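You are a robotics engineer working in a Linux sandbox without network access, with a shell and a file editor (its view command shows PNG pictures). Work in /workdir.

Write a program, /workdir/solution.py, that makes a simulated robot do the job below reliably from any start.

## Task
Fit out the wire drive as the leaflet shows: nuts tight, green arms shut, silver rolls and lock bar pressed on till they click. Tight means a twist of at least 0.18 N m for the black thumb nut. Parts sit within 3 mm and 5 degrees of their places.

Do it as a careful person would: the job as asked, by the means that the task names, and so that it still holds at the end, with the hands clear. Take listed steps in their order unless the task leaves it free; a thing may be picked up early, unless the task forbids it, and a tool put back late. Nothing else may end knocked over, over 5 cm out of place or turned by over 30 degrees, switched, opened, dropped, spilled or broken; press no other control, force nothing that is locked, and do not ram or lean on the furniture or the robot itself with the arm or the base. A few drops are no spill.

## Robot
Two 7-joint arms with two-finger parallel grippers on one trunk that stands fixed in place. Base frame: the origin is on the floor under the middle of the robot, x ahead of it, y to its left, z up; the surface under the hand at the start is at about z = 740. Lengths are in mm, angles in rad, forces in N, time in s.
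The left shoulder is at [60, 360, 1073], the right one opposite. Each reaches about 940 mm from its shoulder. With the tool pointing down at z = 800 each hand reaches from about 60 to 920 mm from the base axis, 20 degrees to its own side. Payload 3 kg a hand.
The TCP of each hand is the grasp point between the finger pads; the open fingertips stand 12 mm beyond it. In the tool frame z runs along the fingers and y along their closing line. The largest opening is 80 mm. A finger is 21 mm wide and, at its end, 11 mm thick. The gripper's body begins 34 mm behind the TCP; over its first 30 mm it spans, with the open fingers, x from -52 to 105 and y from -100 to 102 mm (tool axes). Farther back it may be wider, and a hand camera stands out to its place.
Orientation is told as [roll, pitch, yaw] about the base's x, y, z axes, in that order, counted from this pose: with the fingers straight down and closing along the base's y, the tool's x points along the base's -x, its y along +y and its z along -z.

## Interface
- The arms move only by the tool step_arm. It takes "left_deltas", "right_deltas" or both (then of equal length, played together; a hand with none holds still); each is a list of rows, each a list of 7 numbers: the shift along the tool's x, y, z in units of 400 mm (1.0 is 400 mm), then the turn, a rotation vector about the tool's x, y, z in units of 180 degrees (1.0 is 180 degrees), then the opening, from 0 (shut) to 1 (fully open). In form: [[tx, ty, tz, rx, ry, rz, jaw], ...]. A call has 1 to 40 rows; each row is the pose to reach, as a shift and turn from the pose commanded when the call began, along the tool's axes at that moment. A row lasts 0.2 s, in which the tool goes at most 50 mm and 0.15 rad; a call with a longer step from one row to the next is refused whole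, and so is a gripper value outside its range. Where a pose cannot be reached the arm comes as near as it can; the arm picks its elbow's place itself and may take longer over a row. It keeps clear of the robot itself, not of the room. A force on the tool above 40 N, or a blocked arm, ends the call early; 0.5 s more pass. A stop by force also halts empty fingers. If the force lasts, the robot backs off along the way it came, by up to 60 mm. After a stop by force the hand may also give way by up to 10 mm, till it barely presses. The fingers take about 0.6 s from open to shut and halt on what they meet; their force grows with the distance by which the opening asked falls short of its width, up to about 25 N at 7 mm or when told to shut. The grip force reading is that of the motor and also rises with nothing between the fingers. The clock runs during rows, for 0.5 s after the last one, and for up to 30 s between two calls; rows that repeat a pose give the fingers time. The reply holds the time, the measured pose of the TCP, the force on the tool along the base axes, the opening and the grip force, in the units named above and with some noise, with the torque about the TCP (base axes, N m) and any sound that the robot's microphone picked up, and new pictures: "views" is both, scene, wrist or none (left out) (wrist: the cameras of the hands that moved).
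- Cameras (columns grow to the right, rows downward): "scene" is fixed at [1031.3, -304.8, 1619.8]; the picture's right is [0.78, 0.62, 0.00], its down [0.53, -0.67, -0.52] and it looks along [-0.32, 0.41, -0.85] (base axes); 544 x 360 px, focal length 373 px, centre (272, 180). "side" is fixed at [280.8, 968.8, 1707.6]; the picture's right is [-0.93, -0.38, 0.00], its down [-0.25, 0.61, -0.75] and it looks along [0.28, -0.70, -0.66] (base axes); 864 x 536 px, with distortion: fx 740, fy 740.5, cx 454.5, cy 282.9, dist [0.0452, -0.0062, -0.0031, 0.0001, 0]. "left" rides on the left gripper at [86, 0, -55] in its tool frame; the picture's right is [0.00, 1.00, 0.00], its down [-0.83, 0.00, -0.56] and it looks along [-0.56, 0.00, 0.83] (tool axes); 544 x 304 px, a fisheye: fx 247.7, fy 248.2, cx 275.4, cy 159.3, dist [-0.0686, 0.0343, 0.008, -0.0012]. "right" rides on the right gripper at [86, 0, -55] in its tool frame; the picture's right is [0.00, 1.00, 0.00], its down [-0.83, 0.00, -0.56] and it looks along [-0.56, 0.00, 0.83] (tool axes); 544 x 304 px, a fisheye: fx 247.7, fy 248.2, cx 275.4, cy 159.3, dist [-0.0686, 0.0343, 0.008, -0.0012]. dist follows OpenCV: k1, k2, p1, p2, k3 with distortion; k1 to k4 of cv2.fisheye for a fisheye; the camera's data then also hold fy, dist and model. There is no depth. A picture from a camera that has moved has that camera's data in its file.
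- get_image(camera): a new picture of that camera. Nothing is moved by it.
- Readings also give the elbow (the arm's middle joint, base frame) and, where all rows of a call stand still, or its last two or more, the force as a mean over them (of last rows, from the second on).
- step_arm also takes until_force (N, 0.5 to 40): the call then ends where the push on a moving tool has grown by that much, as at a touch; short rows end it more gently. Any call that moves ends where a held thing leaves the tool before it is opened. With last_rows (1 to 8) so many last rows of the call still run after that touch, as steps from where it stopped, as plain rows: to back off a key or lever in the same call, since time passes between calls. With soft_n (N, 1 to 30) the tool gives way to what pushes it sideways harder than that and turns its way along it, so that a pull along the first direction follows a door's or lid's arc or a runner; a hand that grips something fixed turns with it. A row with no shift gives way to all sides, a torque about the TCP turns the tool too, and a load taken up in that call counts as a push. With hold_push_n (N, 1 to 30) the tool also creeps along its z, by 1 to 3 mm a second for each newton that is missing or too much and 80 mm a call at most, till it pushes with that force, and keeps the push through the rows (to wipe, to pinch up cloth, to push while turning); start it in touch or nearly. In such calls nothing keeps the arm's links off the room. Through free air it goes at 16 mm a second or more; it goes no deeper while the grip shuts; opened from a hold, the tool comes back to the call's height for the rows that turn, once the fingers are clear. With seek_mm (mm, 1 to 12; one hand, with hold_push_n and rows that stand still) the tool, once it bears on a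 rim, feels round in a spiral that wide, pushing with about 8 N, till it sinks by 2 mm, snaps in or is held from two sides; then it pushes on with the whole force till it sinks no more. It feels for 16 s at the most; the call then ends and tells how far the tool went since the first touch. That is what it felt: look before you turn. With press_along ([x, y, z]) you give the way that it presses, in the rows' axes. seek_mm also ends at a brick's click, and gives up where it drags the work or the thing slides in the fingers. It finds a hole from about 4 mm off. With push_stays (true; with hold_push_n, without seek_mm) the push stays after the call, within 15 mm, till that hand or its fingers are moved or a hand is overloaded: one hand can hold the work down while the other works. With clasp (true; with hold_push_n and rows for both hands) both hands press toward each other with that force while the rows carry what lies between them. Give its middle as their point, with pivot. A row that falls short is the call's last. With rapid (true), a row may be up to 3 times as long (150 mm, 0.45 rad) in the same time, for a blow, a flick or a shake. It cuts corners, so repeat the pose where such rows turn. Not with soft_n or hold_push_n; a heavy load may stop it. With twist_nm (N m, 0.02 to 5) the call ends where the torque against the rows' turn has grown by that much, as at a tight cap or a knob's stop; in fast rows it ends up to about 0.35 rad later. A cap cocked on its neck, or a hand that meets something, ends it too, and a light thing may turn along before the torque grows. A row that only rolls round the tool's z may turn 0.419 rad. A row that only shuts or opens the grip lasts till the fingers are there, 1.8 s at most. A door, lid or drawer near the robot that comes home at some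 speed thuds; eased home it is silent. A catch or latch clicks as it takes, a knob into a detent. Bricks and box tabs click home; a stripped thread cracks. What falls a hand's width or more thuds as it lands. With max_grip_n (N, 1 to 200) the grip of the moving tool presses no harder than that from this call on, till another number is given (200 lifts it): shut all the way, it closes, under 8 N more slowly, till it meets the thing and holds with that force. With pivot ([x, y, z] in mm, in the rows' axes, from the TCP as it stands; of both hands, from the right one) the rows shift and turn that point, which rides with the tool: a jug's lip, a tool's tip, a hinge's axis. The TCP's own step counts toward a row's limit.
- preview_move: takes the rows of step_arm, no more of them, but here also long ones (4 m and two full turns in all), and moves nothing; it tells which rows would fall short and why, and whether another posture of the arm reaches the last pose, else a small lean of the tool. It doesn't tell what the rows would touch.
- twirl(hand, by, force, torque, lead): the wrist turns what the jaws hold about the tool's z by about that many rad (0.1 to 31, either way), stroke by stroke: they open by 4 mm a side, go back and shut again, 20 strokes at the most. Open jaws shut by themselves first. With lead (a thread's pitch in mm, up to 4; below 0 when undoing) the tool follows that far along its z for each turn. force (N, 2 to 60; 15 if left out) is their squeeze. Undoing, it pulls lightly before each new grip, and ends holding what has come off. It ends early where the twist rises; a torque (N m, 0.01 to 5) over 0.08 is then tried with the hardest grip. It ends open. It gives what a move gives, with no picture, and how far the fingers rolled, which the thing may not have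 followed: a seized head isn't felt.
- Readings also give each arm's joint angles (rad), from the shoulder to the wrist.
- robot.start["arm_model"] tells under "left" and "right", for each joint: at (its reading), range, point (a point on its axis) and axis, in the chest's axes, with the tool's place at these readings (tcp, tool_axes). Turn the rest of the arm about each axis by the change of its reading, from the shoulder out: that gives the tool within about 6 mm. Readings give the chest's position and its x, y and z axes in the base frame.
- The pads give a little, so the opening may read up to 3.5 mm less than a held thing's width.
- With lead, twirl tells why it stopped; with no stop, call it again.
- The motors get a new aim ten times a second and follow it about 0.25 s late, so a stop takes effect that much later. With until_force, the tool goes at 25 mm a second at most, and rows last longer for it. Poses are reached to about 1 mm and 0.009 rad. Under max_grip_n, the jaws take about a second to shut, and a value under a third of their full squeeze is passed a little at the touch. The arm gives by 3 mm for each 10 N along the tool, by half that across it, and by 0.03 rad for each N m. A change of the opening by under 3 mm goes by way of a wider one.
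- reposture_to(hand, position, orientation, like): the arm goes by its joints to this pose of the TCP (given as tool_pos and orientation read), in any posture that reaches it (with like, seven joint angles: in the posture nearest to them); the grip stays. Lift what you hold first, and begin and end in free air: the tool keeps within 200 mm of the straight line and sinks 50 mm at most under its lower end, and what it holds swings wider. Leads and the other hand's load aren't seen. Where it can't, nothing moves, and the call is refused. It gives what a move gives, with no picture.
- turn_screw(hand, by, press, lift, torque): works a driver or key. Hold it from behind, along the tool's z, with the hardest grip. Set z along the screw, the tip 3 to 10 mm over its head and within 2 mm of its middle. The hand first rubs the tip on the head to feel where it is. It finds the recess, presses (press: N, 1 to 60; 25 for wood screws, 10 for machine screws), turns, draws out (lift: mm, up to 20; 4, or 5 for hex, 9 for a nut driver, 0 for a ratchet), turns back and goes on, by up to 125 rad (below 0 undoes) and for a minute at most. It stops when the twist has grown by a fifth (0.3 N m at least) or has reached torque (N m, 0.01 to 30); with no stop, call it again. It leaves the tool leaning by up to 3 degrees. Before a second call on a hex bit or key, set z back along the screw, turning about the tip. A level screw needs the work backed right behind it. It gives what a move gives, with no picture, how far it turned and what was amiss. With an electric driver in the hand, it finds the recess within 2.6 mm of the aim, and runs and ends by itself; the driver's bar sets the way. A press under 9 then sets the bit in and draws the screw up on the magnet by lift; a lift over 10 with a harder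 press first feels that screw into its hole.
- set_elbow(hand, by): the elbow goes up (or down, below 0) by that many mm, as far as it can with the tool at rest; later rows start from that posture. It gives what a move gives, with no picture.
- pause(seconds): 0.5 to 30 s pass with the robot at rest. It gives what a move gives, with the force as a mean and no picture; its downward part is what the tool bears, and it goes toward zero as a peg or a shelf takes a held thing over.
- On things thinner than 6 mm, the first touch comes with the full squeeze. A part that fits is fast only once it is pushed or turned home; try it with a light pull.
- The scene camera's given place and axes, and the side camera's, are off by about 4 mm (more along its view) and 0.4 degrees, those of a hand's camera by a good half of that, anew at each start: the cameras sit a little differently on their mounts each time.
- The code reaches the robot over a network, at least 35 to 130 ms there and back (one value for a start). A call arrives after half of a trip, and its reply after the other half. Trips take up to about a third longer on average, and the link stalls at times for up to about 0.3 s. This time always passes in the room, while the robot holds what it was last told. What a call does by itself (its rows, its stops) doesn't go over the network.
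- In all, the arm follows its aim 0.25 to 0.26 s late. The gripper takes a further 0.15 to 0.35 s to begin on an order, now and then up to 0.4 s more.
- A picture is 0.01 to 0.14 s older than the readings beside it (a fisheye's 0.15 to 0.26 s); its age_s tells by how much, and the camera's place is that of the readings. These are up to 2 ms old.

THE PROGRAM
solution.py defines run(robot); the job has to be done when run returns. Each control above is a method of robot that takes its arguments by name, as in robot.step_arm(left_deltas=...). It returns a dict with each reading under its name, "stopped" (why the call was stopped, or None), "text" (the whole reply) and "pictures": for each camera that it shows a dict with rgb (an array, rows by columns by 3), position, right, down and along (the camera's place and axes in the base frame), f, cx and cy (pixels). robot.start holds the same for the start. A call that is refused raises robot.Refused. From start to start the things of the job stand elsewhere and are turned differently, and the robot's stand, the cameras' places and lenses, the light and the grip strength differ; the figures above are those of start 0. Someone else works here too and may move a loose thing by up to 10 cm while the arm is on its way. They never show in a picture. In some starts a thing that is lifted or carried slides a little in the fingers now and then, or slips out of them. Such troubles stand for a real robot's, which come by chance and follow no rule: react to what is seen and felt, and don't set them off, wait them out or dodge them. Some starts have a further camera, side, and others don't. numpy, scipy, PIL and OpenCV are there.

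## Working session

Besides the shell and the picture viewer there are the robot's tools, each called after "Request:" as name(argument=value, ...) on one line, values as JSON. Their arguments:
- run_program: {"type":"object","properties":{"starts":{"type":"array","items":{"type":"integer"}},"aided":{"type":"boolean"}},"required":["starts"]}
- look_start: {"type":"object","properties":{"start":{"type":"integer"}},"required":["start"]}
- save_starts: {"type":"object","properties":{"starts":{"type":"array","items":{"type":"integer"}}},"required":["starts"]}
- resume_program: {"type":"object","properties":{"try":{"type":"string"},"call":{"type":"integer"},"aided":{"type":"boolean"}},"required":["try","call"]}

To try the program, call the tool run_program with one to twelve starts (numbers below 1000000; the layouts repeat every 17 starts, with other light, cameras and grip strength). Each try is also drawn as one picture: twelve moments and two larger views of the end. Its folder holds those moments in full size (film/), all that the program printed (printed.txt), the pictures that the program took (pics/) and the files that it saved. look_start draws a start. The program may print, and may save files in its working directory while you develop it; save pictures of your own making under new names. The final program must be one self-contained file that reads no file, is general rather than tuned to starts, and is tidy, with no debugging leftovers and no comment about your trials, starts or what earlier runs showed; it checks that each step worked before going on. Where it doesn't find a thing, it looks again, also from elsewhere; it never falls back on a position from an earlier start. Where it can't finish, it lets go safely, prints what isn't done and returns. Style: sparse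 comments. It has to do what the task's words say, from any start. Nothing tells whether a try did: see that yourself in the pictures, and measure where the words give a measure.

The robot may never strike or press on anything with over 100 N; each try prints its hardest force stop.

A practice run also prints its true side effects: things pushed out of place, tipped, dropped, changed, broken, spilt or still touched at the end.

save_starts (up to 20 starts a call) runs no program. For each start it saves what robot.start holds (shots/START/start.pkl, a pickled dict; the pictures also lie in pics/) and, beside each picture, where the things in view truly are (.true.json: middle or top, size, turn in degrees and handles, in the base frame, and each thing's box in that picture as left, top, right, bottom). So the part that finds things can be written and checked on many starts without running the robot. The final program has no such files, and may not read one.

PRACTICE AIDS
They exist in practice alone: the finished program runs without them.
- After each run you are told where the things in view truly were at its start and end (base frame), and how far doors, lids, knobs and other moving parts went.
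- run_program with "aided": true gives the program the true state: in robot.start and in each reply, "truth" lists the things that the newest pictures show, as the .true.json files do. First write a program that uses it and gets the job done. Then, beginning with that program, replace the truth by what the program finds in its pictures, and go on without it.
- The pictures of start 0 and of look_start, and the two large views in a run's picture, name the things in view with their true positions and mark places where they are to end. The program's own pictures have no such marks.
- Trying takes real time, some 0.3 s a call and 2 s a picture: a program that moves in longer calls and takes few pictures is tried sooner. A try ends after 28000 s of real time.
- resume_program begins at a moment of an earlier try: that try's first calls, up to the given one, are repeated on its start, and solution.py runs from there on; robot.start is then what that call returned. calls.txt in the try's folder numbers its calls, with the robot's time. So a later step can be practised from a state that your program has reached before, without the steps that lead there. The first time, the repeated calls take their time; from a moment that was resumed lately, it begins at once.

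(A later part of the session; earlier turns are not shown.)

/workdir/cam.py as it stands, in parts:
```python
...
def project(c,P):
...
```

```bash
cd /workdir && ls runs/002_start0 runs/002_start0/pics | head -80; cat runs/002_start0/calls.txt | head; python3 -c "
import pickle,cv2,numpy as np
ims=[pickle.load(open(f'runs/002_start0/leaf{k}.pkl','rb'))['pictures']['left']['rgb'][::-1,::-1] for k in [0,3,4,11]]
g=np.vstack([np.hstack(ims[:2]),np.hstack(ims[2:])])
cv2.imwrite('v/a.png',cv2.resize(g,None,fx=1.6,fy=1.6,interpolation=cv2.INTER_CUBIC)[...,::-1])
"
```

```text
runs/002_start0:
calls.txt
drv0.pkl
drv1.pkl
drv2.pkl
drv3.pkl
drv4.pkl
drv5.pkl
drv6.pkl
drv7.pkl
drv8.pkl
film
film.png
leaf0.pkl
leaf1.pkl
leaf10.pkl
leaf11.pkl
leaf2.pkl
leaf3.pkl
leaf4.pkl
leaf5.pkl
leaf6.pkl
leaf7.pkl
leaf8.pkl
leaf9.pkl
pics
printed.txt
solution.py

runs/002_start0/pics:
000_left.json
000_left.png
000_right.json
000_right.png
000_scene.json
000_scene.png
000_side.json
000_side.png
004_left.json
004_left.png
006_left.json
006_left.png
008_left.json
008_left.png
010_left.json
010_left.png
012_left.json
012_left.png
015_left.json
015_left.png
017_left.json
017_left.png
019_left.json
019_left.png
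022_left.json
022_left.png
024_left.json
024_left.png
026_left.json
026_left.png
028_left.json
028_left.png
032_left.json
032_left.png
035_left.json
035_left.png
037_left.json
037_left.png
039_left.json
039_left.png
041_left.json
041_left.png
044_left.json
044_left.png
046_left.json
046_left.png
049_left.json
049_left.png
051_left.json
051_left.png
1 2.2 s step_arm
2 5.7 s step_arm
3 5.8 s get_image
4 6.8 s step_arm
5 6.9 s get_image
6 7.7 s step_arm
7 7.8 s get_image
8 8.5 s step_arm
9 8.6 s get_image
10 10.6 s step_arm
```

View /workdir/v/a.png

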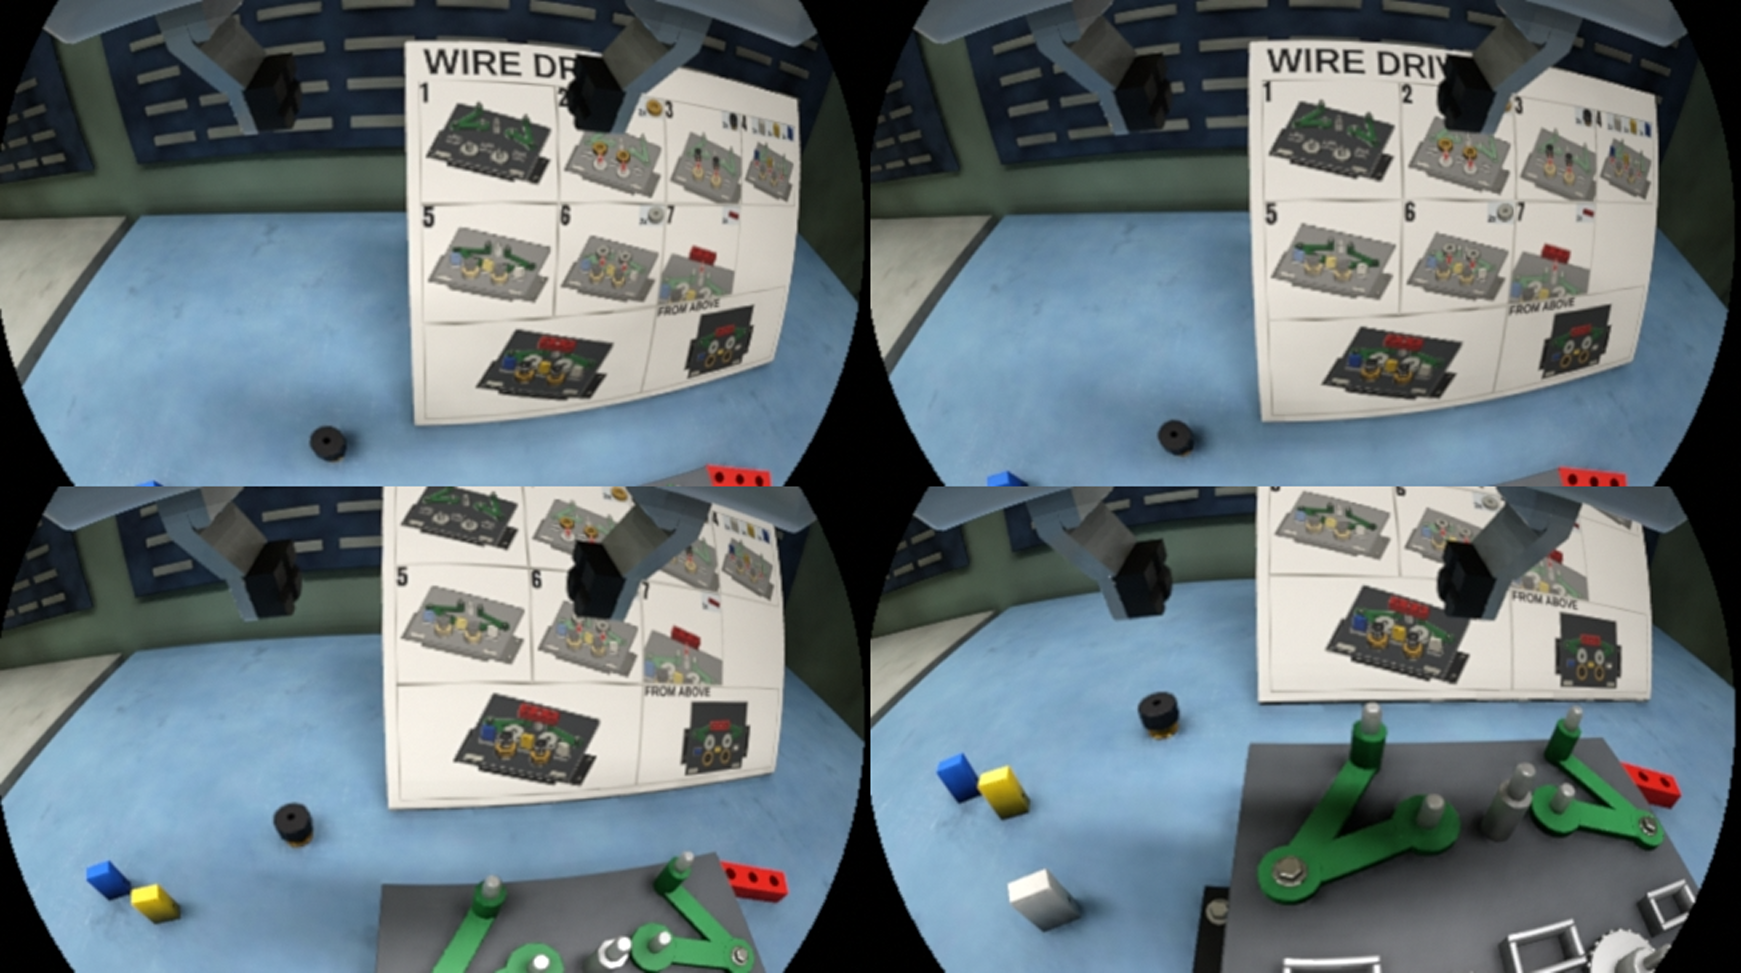

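```bash
cd /workdir && cat > lib0.py <<'E'
import numpy as np, cv2, pickle
from scipy.spatial.transform import Rotation as Rot
R0=np.diag([-1.,1,-1])
def ori(r,p,y): return Rot.from_euler('xyz',[r,p,y]).as_matrix()@R0
class Hand:
    def __init__(s,robot,name):
        s.r=robot;s.n=name;s.last=robot.start
        s.jaw=robot.start[name+'_opening']/80; s.sync()
    def sync(s):
        s.p=np.array(s.last[s.n+'_tool_pos'],float);s.R=ori(*s.last[s.n+'_orientation'])
    def go(s,p=None,R=None,jaw=None,step=40,hold=0,**kw):
        p=s.p if p is None else np.array(p,float);R=s.R if R is None else R
        jaw=s.jaw if jaw is None else jaw
        d=s.R.T@(p-s.p);w=Rot.from_matrix(s.R.T@R).as_rotvec()
        n=max(1,int(np.ceil(max(np.linalg.norm(d)/step,np.linalg.norm(w)/0.13))))
        rows=[[*(d*k/n/400),*(w*k/n/np.pi),jaw] for k in range(1,n+1)]
        rows+= [rows[-1]]*hold
        s.last=s.r.step_arm(**{s.n+'_deltas':[[float(x) for x in r] for r in rows]},**kw)
        s.jaw=jaw
        s.sync()
        if np.linalg.norm(s.p-p)>3: print('SHORT',p,s.p,[l for l in s.last['text'].split('\n') if 'reach' in l],s.last['stopped'])
        return s.last
    def pic(s,name):
        o=s.r.get_image(camera=s.n)
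        o['pose']=(s.p,s.R)
        pickle.dump(o,open(name+'.pkl','wb'))
        return o
E
cat lib0.py > solution.py; cat >> solution.py <<'E'
def run(robot):
    L=Hand(robot,'left');Rr=Hand(robot,'right')
    R=ori(0,-0.85,0)
    off=R@np.array([86,0,-55.]);al=R@np.array([-0.56,0,0.83])
    k=0
    for H,ys in [(L,[105,5]),(Rr,[-85,-185])]:
        for t in [0.72,0.42,0.25]:
            for y in ys:
                c=np.array([930+140*t,y,740+263*t])
                o=H.go(c-al*135-off,R,hold=2)
                o=H.pic(f'leaf{k}');k+=1
        H.go([700,ys[0],950]);H.go([550,350 if H is L else -350,1000],ori(0,0,0))
    for k,(p,yaw) in enumerate([([700,50,900],0),([680,50,850],0),([700,110,850],0),([700,-10,850],0),([760,50,860],0),([640,280,830],0),([760,280,830],0),([760,350,800],0)]):
        o=L.go(p,ori(0,0,yaw),hold=2)
        print(p,L.p)
        L.pic(f'drv{k}')
    L.go([550,350,1000])
    for k,(p,yaw) in enumerate([([600,-150,830],0),([780,-130,830],0),([690,-10,830],0.8)]):
        o=Rr.go(p,ori(0,0,yaw),hold=2)
        Rr.pic(f'drv{k+8}')
E
```

```text
(no output)
```

Request:
run_program(starts=[0], aided=true)

```text
start 0: the program ran to its end; ended at 56 s after 51 calls; force stops 0; side effects: none; picture: runs/003_start0/film.png
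truly, at the start (base frame, mm): gold drive roll middle [670.0, 233.0, 746.0], turned -106.0 degrees; gold drive roll middle [651.0, 325.0, 746.0], turned -126.0 degrees; blue wire guide middle [817.0, 384.0, 757.0], turned -59.0 degrees; yellow wire guide middle [809.0, 328.0, 757.0], turned -64.0 degrees; white wire guide middle [745.0, 261.0, 757.0], turned -56.0 degrees; black thumb nut middle [633.0, 138.0, 752.0], turned -82.0 degrees; silver pressure roll middle [604.0, -101.0, 746.0], turned -110.0 degrees; black thumb nut middle [898.0, 238.0, 752.0], turned -95.0 degrees; silver pressure roll middle [640.0, -203.0, 746.0], turned -99.0 degrees; red lock bar middle [821.0, -116.0, 748.0], turned -112.0 degrees; right pressure arm middle [789.0, -12.0, 787.0], turned to 45.0 degrees (shut 0.0, open 45.0); left pressure arm middle [789.0, 112.0, 787.0], turned to 45.0 degrees (shut 0.0, open 45.0)
truly, at the end (base frame, mm): gold drive roll middle [670.0, 233.0, 746.0], turned -106.0 degrees; gold drive roll middle [651.0, 325.0, 746.0], turned -126.0 degrees; blue wire guide middle [817.0, 384.0, 757.0], turned -59.0 degrees; yellow wire guide middle [809.0, 328.0, 757.0], turned -64.0 degrees; white wire guide middle [745.0, 261.0, 757.0], turned -56.0 degrees; black thumb nut middle [633.0, 138.0, 752.0], turned -82.0 degrees; silver pressure roll middle [604.0, -101.0, 746.0], turned -110.0 degrees; black thumb nut middle [898.0, 238.0, 752.0], turned -95.0 degrees; silver pressure roll middle [640.0, -203.0, 746.0], turned -99.0 degrees; red lock bar middle [821.0, -116.0, 748.0], turned -112.0 degrees; right pressure arm middle [789.0, -12.0, 787.0], turned to 45.0 degrees (shut 0.0, open 45.0); left pressure arm middle [784.0, 108.0, 787.0], turned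 to 37.1 degrees (shut 0.0, open 45.0); leaflet middle [1028.0, -37.0, 873.0], turned -88.0 degrees
truly, parts that move: right pressure arm turns from 0 (shut) to 45 (open) degrees: 45 at the start, 45 to 45 on the way, 45 at the end; left pressure arm turns from 0 (shut) to 45 (open) degrees: 45 at the start, 37.1 to 45 on the way, 37.1 at the end
SHORT [994.8032776  105.         974.82535469] [952.1 121.2 983.8] ['left hand out of reach, approached as far as the arm can: row 13 (row 13: the arm is stretched; short by 8.0 mm and 0.017 rad)'] None
SHORT [994.8032776    5.         974.82535469] [951.8 119.4 984.7] ['left hand out of reach, approached as far as the arm can: row 1 (row 1: the arm is stretched; short by 29.0 mm and 0.017 rad)'] None
SHORT [952.8032776  105.         895.92535469] [951.  112.  934.6] ['left hand out of reach, approached as far as the arm can: row 2 (row 2: the arm is stretched; short by 11.0 mm and 0.0 rad)'] None
SHORT [952.8032776    5.         895.92535469] [949.5 108.  933.3] ['left hand out of reach, approached as far as the arm can: row 1 (row 1: the arm is stretched; short by 33.0 mm and 0.017 rad)'] None
SHORT [929.0032776    5.         851.21535469] [927.5  72.7 849.1] ['left hand out of reach, approached as far as the arm can: row 2 (row 2: the arm is stretched; short by 33.0 mm and 0.0 rad)'] None
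SHORT [994.8032776  -85.         974.82535469] [ 941.7 -103.2  988.6] ['right hand out of reach, approached as far as the arm can: row 10 (row 10: the arm is stretched; short by 22.0 mm and 0.052 rad)'] None
SHORT [ 994.8032776  -185.          974.82535469] [ 945.5 -112.8  987.8] ['right hand out of reach, approached as far as the arm can: row 1 (row 1: the arm is stretched; short by 22.0 mm and 0.035 rad)'] None
SHORT [952.8032776  -85.         895.92535469] [945.7 -97.3 937.3] ['right hand out of reach, approached as far as the arm can: row 2 (row 2: the arm is stretched; short by 11.0 mm and 0.017 rad)'] None
[700, 50, 900] [701.7  50.  898.9]
[680, 50, 850] [679.4  50.5 849.4]
[700, 110, 850] [701.3 112.2 848.6]
[700, -10, 850] [699.9 -12.2 848.9]
[760, 50, 860] [760.7  50.5 861.5]
[640, 280, 830] [640.  279.3 829.6]
[760, 280, 830] [760.8 280.8 831. ]
[760, 350, 800] [760.2 349.9 800.8]
SHORT [ 550.  350. 1000.] [549.  352.1 998. ] [] None
SHORT [ 780. -130.  830.] [ 781.  -132.4  832.6] [] None
```

```bash
cd /workdir && python3 -c "
import pickle,cv2,numpy as np
from cam import *
# rectify onto leaflet plane
def rect(c,y0,y1,t0,t1,s=4):
    Y,T=np.meshgrid(np.arange(y0,y1,-1/s),np.arange(t0,t1,-1/s))
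    t=T/298
    P=np.stack([930+140*t-0.03*(Y-165)*0,Y,740+263*t],-1)
    uv=project(c,P).astype(np.float32)
    return cv2.remap(c['rgb'],uv[...,0],uv[...,1],cv2.INTER_LANCZOS4)
L=lambda k,h:pickle.load(open(f'runs/003_start0/leaf{k}.pkl','rb'))['pictures'][h]
a=rect(L(2,'left'),180,-50,300,0); b=rect(L(9,'right'),-30,-260,300,0)
cv2.imwrite('v/a.png',np.hstack([a,b])[...,::-1])
a=rect(L(1,'left'),180,-50,300,80); b=rect(L(7,'right'),-30,-260,300,80)
cv2.imwrite('v/b.png',np.hstack([a,b])[...,::-1])
a=rect(L(5,'left'),180,-50,160,-10); b=rect(L(11,'right'),-30,-260,160,-10)
cv2.imwrite('v/c.png',np.hstack([a,b])[...,::-1])
"
```

```text
(no output)
```

View /workdir/v/a.png

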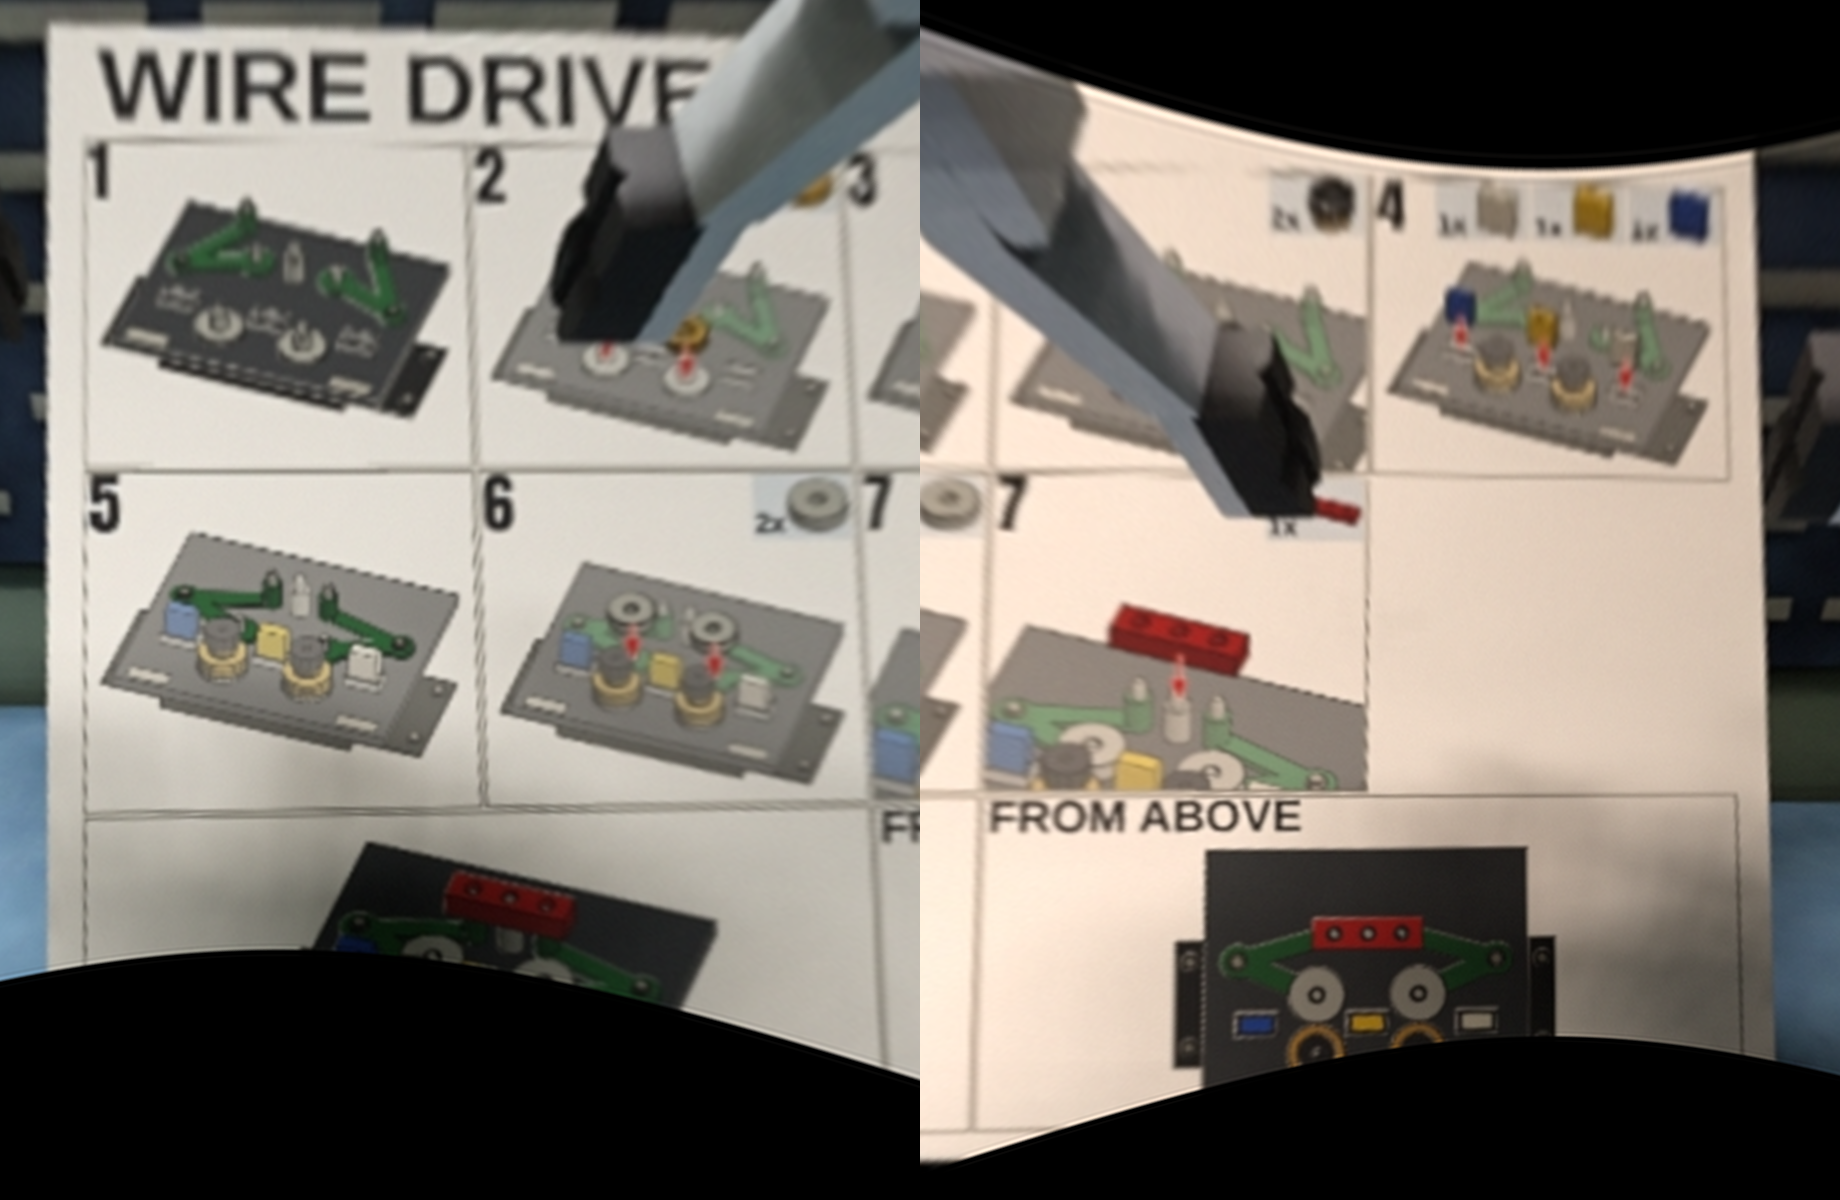

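View /workdir/v/c.png

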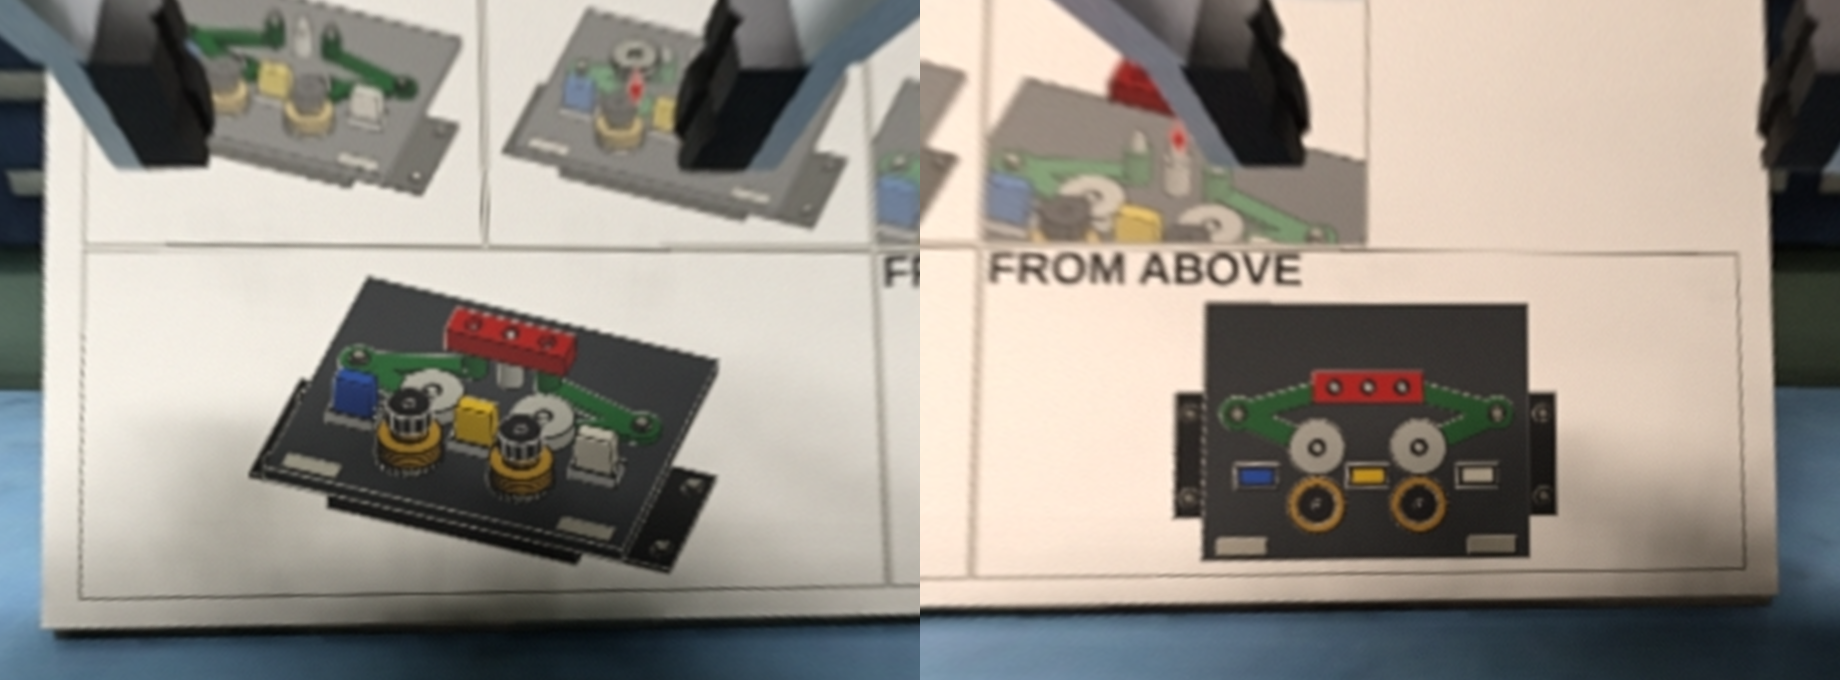

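```bash
cd /workdir && python3 -c "
import pickle,cv2,numpy as np
def L(k):
    p=pickle.load(open(f'runs/003_start0/drv{k}.pkl','rb'))['pictures']
    return list(p.values())[0]['rgb'][::-1,::-1]
for n,ks in [('a',[0,1,2,3]),('b',[5,7,8,9])]:
  ims=[L(k) for k in ks]
  g=np.vstack([np.hstack(ims[:2]),np.hstack(ims[2:])])
  cv2.imwrite(f'v/{n}.png',cv2.resize(g,None,fx=1.8,fy=1.8,interpolation=cv2.INTER_CUBIC)[...,::-1])
print(pickle.load(open(f'runs/003_start0/drv1.pkl','rb'))['truth'])
"
```

```text
[{'name': 'gold drive roll', 'centre': [670.0, 233.0, 746.0], 'size': [40.0, 40.0, 12.0], 'yaw': -106.0, 'tilt': 0, 'foot_top_z': [740.0, 752.0]}, {'name': 'gold drive roll', 'centre': [651.0, 325.0, 746.0], 'size': [40.0, 40.0, 12.0], 'yaw': -126.0, 'tilt': 0, 'foot_top_z': [740.0, 752.0]}, {'name': 'blue wire guide', 'centre': [817.0, 384.0, 757.0], 'size': [24.0, 12.0, 34.0], 'yaw': -59.0, 'tilt': 0, 'foot_top_z': [740.0, 774.0]}, {'name': 'yellow wire guide', 'centre': [809.0, 328.0, 757.0], 'size': [24.0, 12.0, 34.0], 'yaw': -64.0, 'tilt': 0, 'foot_top_z': [740.0, 774.0]}, {'name': 'white wire guide', 'centre': [745.0, 261.0, 757.0], 'size': [24.0, 12.0, 34.0], 'yaw': -56.0, 'tilt': 0, 'foot_top_z': [740.0, 774.0]}, {'name': 'black thumb nut', 'centre': [633.0, 138.0, 752.0], 'size': [28.0, 28.0, 24.0], 'yaw': -82.0, 'tilt': 0, 'foot_top_z': [740.0, 764.0]}, {'name': 'silver pressure roll', 'centre': [604.0, -101.0, 746.0], 'size': [40.0, 40.0, 12.0], 'yaw': -110.0, 'tilt': 0, 'foot_top_z': [740.0, 752.0]}, {'name': 'black thumb nut', 'centre': [898.0, 238.0, 752.0], 'size': [28.0, 28.0, 24.0], 'yaw': -95.0, 'tilt': 0, 'foot_top_z': [740.0, 764.0]}, {'name': 'silver pressure roll', 'centre': [640.0, -203.0, 746.0], 'size': [40.0, 40.0, 12.0], 'yaw': -99.0, 'tilt': 0,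 'foot_top_z': [740.0, 752.0]}, {'name': 'red lock bar', 'centre': [821.0, -116.0, 748.0], 'size': [78.0, 22.0, 16.0], 'yaw': -112.0, 'tilt': 0, 'foot_top_z': [740.0, 756.0]}, {'name': 'left pressure arm', 'centre': [784.0, 108.0, 787.0], 'handles': [[816.0, 99.0, 798.0]], 'moves': 'turns', 'axis': [0.0, 0.0, 1.0], 'pivot': [760.0, 142.0, 784.0], 'now': 37.1, 'shut_open': [0.0, 45.0]}, {'name': 'right pressure arm', 'centre': [789.0, -12.0, 787.0], 'handles': [[822.0, -7.0, 798.0]], 'moves': 'turns', 'axis': [0.0, 0.0, -1.0], 'pivot': [760.0, -42.0, 784.0], 'now': 45.0, 'shut_open': [0.0, 45.0]}, {'name': 'leaflet', 'centre': [1028.0, -37.0, 873.0], 'size': [420.0, 193.0, 265.0], 'yaw': -88.0, 'tilt': 0, 'foot_top_z': [740.0, 1005.0]}]
```

View /workdir/v/a.png

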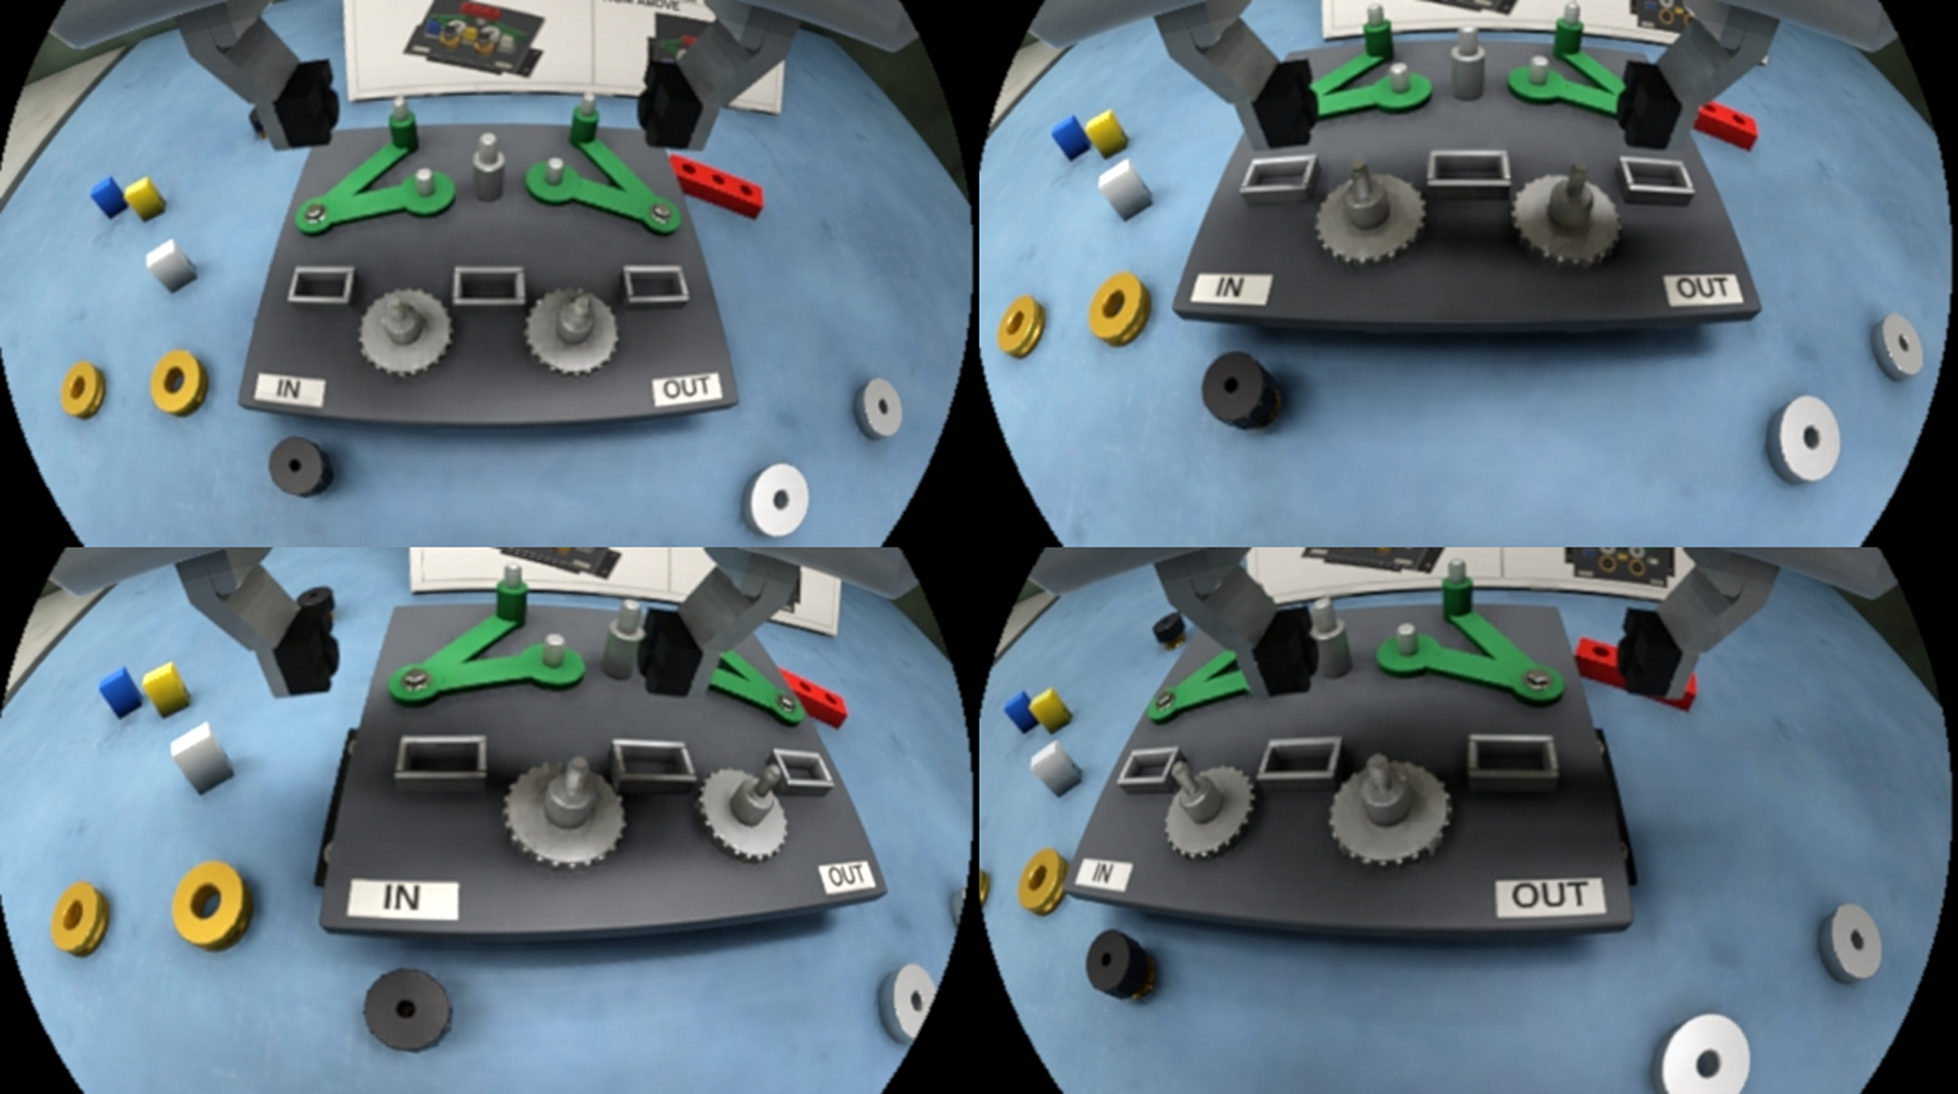

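View /workdir/v/b.png

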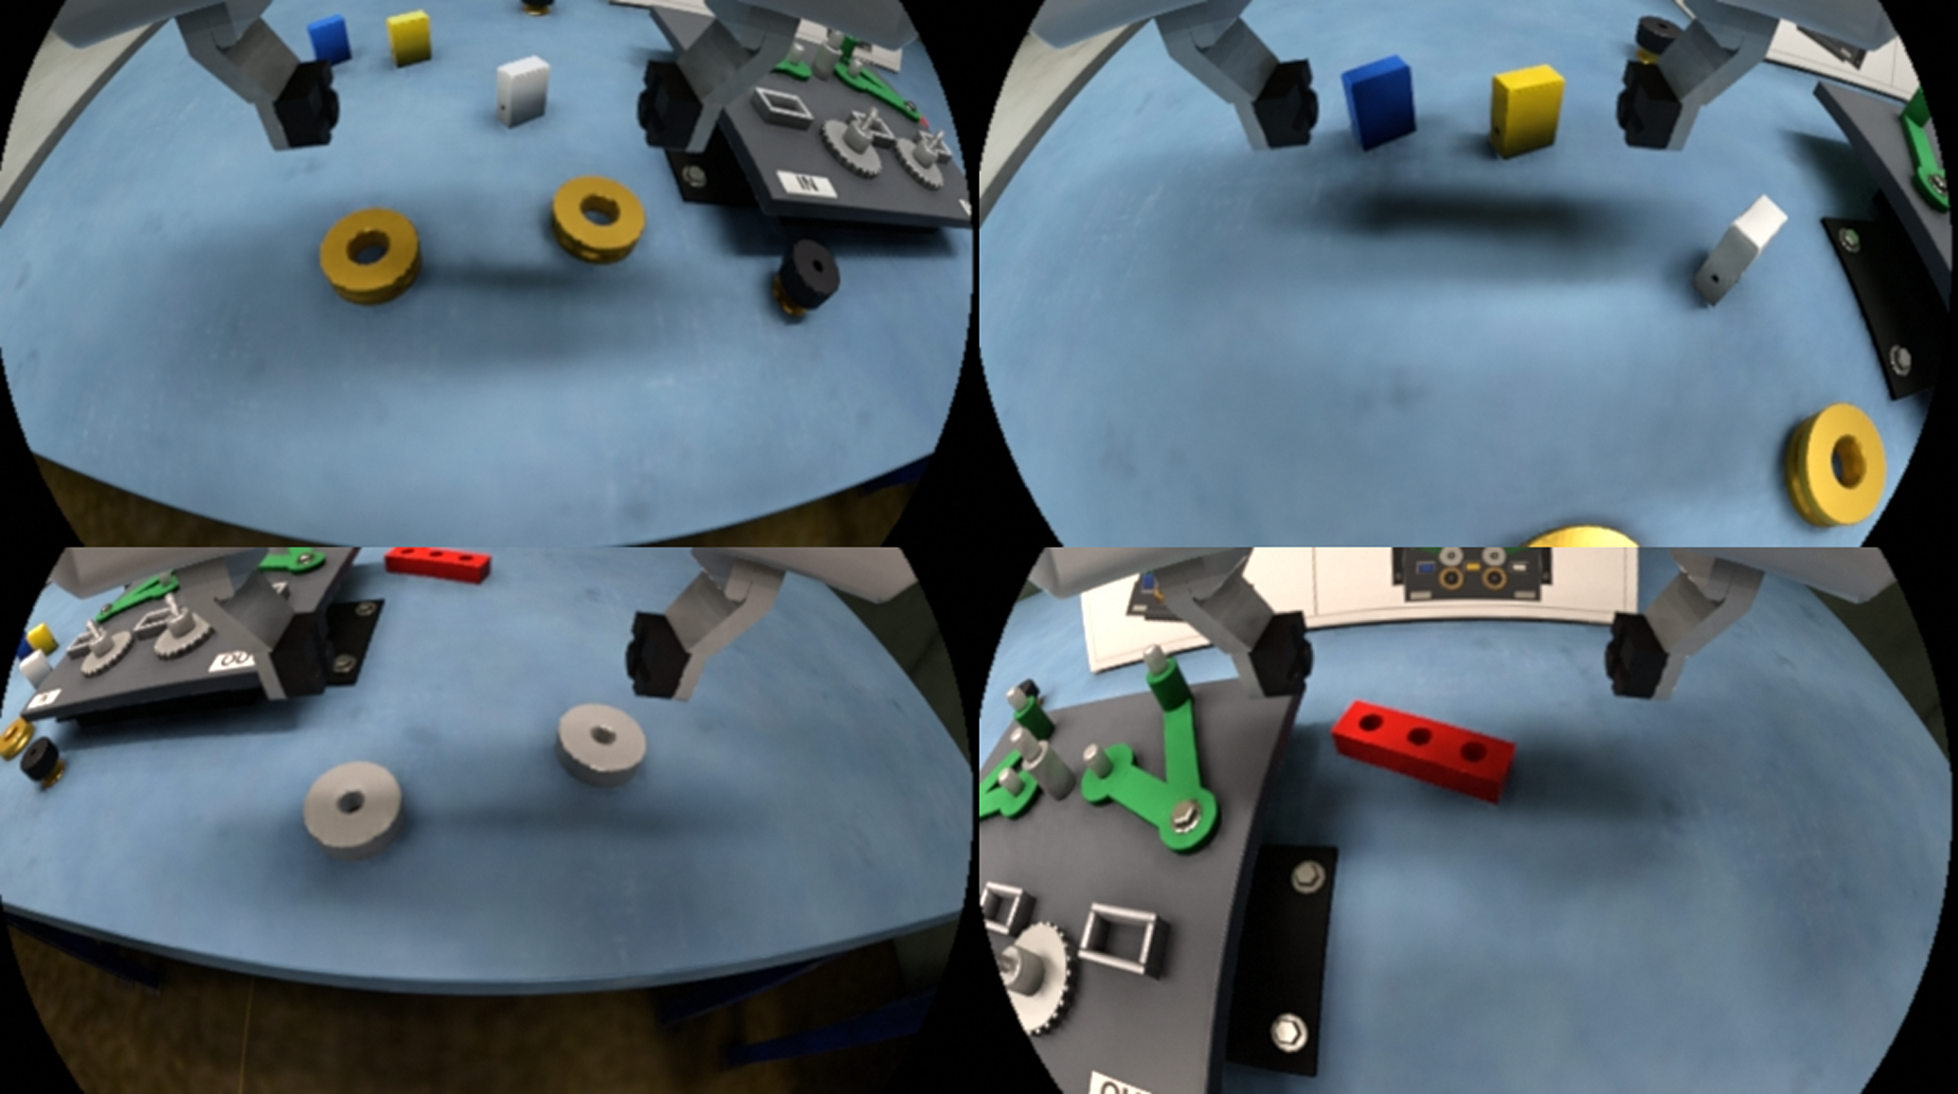

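```bash
cd /workdir && python3 -c "
import pickle,json,glob,cv2,numpy as np
from cam import *
ims=[]
for s in range(17):
    d=pickle.load(open(f'shots/{s}/start.pkl','rb'))['pictures']
    c=d['side']
    uv=project(c,[980,20,850])
    x,y=int(uv[0]),int(uv[1])
    im=cv2.copyMakeBorder(c['rgb'],200,200,200,200,0)[y+200-130:y+200+130,x+200-150:x+200+150].copy()
    cv2.putText(im,str(s),(5,20),0,0.7,(255,255,0),2)
    ims.append(im)
ims.append(ims[0]*0)
g=np.vstack([np.hstack(ims[i*6:i*6+6]) for i in range(3)])
cv2.imwrite('v/a.png',g[...,::-1])
ims=[]
for s in range(17):
    d=pickle.load(open(f'shots/{s}/start.pkl','rb'))['pictures']
    im=d['right']['rgb'][::-1,::-1][:150,60:400].copy()
    cv2.putText(im,str(s),(5,20),0,0.7,(255,255,0),2)
    ims.append(im)
ims.append(ims[0]*0)
g=np.vstack([np.hstack(ims[i*3:i*3+3]) for i in range(6)])
cv2.imwrite('v/b.png',cv2.resize(g,None,fx=1.6,fy=1.6,interpolation=cv2.INTER_CUBIC)[...,::-1])
"
```

```text
(no output)
```

View /workdir/v/a.png

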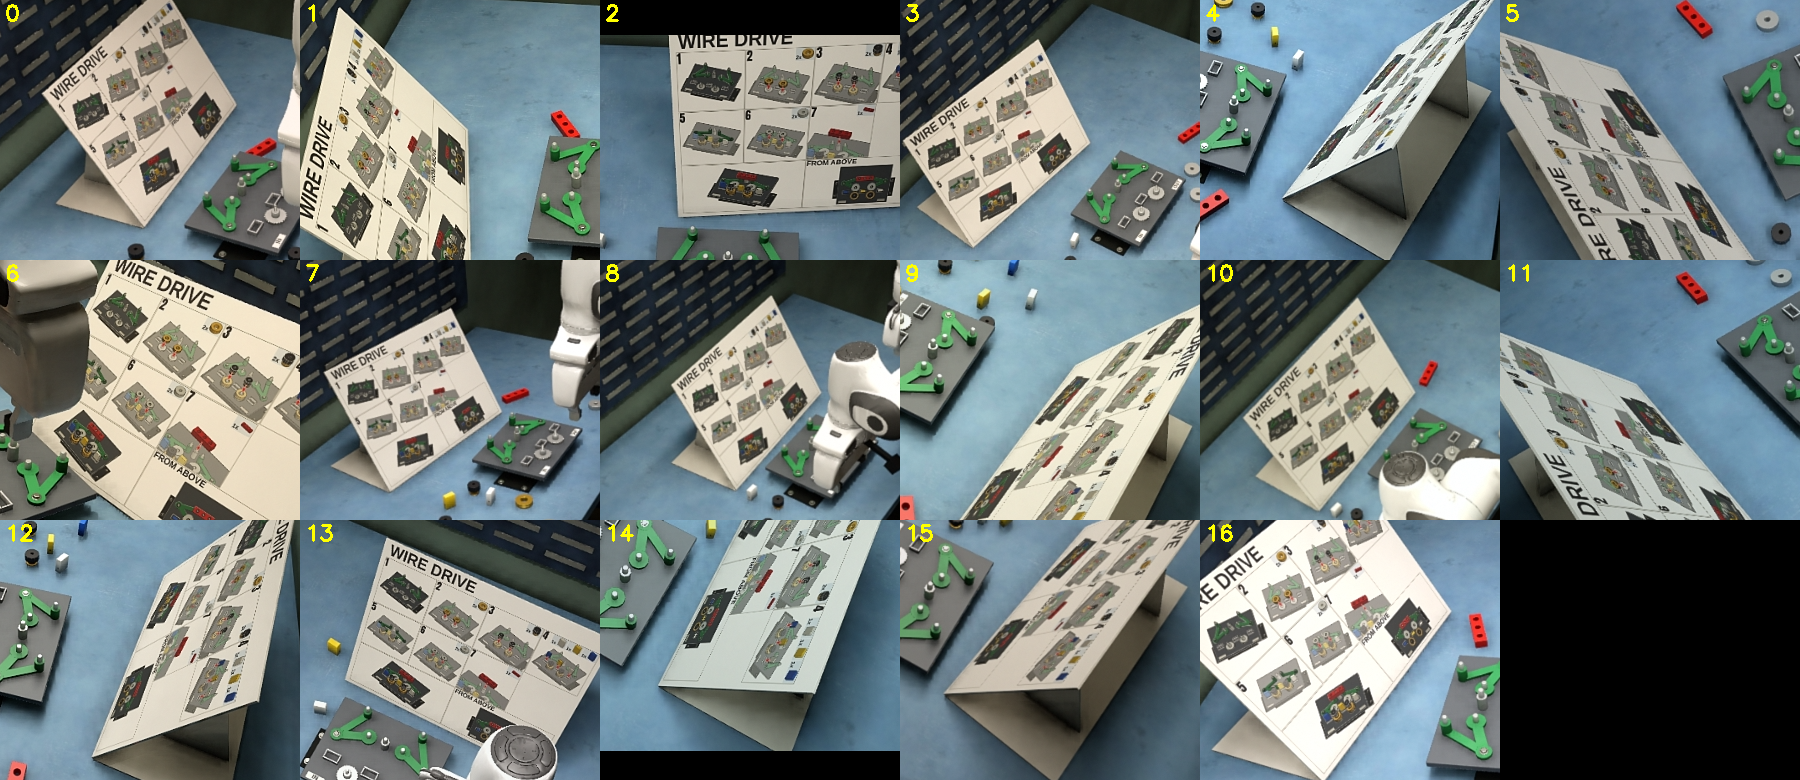

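```bash
cd /workdir && cat lib0.py > solution.py; cat >> solution.py <<'E'
def run(robot):
    L=Hand(robot,'left');Rr=Hand(robot,'right')
    Rr.go([450,-450,1080])
    k=0
    def view(H,c,d,r,p,y):
        nonlocal k
        R=ori(r,p,y)
        off=R@np.array([86,0,-55.]);al=R@np.array([-0.45,0,0.89])
        t=np.array(c)-al*d-off
        H.go(t,R,hold=3)
        o=H.pic(f'drv{k}');k+=1
        print(k-1,H.p,H.last[H.n+'_orientation'],H.last.get(H.n+'_joint angles'))
    L.go([650,50,950])
    view(L,[740,50,785],190,0,0,0)
    view(L,[740,50,785],170,0,0.3,0)
    view(L,[740,50,785],170,0,-0.4,0)
    view(L,[740,50,785],180,0,0,0.8)
    view(L,[740,50,785],180,0,0,1.5)
    view(L,[740,50,785],180,0,0,-0.8)
    view(L,[740,50,785],180,0,0,-1.57)
    view(L,[700,87,785],135,0,0,-1.57)
    view(L,[780,87,785],140,0,0,-1.57)
    view(L,[700,87,790],120,0,-0.5,0)
    view(L,[780,70,795],125,0,-0.5,0)
    view(L,[780,70,795],135,0,0.1,0)
    view(L,[700,87,785],135,0,0.3,0)
    L.go([640,200,900],ori(0,0,0))
    view(L,[633,138,752],110,0,-0.5,-0.8)
    view(L,[670,233,746],110,0,-0.4,0)
    view(L,[670,233,746],120,0,0.3,0)
    view(L,[745,261,757],110,0,-0.3,0)
    L.go([550,350,1000],ori(0,0,0))
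    Rr.go([600,-150,900])
    view(Rr,[604,-101,746],120,0,0.3,0)
    view(Rr,[821,-116,748],140,0,0,0)
    Rr.go([700,0,920])
    view(Rr,[740,50,785],180,0,0,0)
    view(Rr,[740,50,785],180,0,0,1.57)
    view(Rr,[740,50,785],180,0,0,-0.8)
    view(Rr,[740,50,785],170,0,-0.4,0)
E
```

```text
(no output)
```

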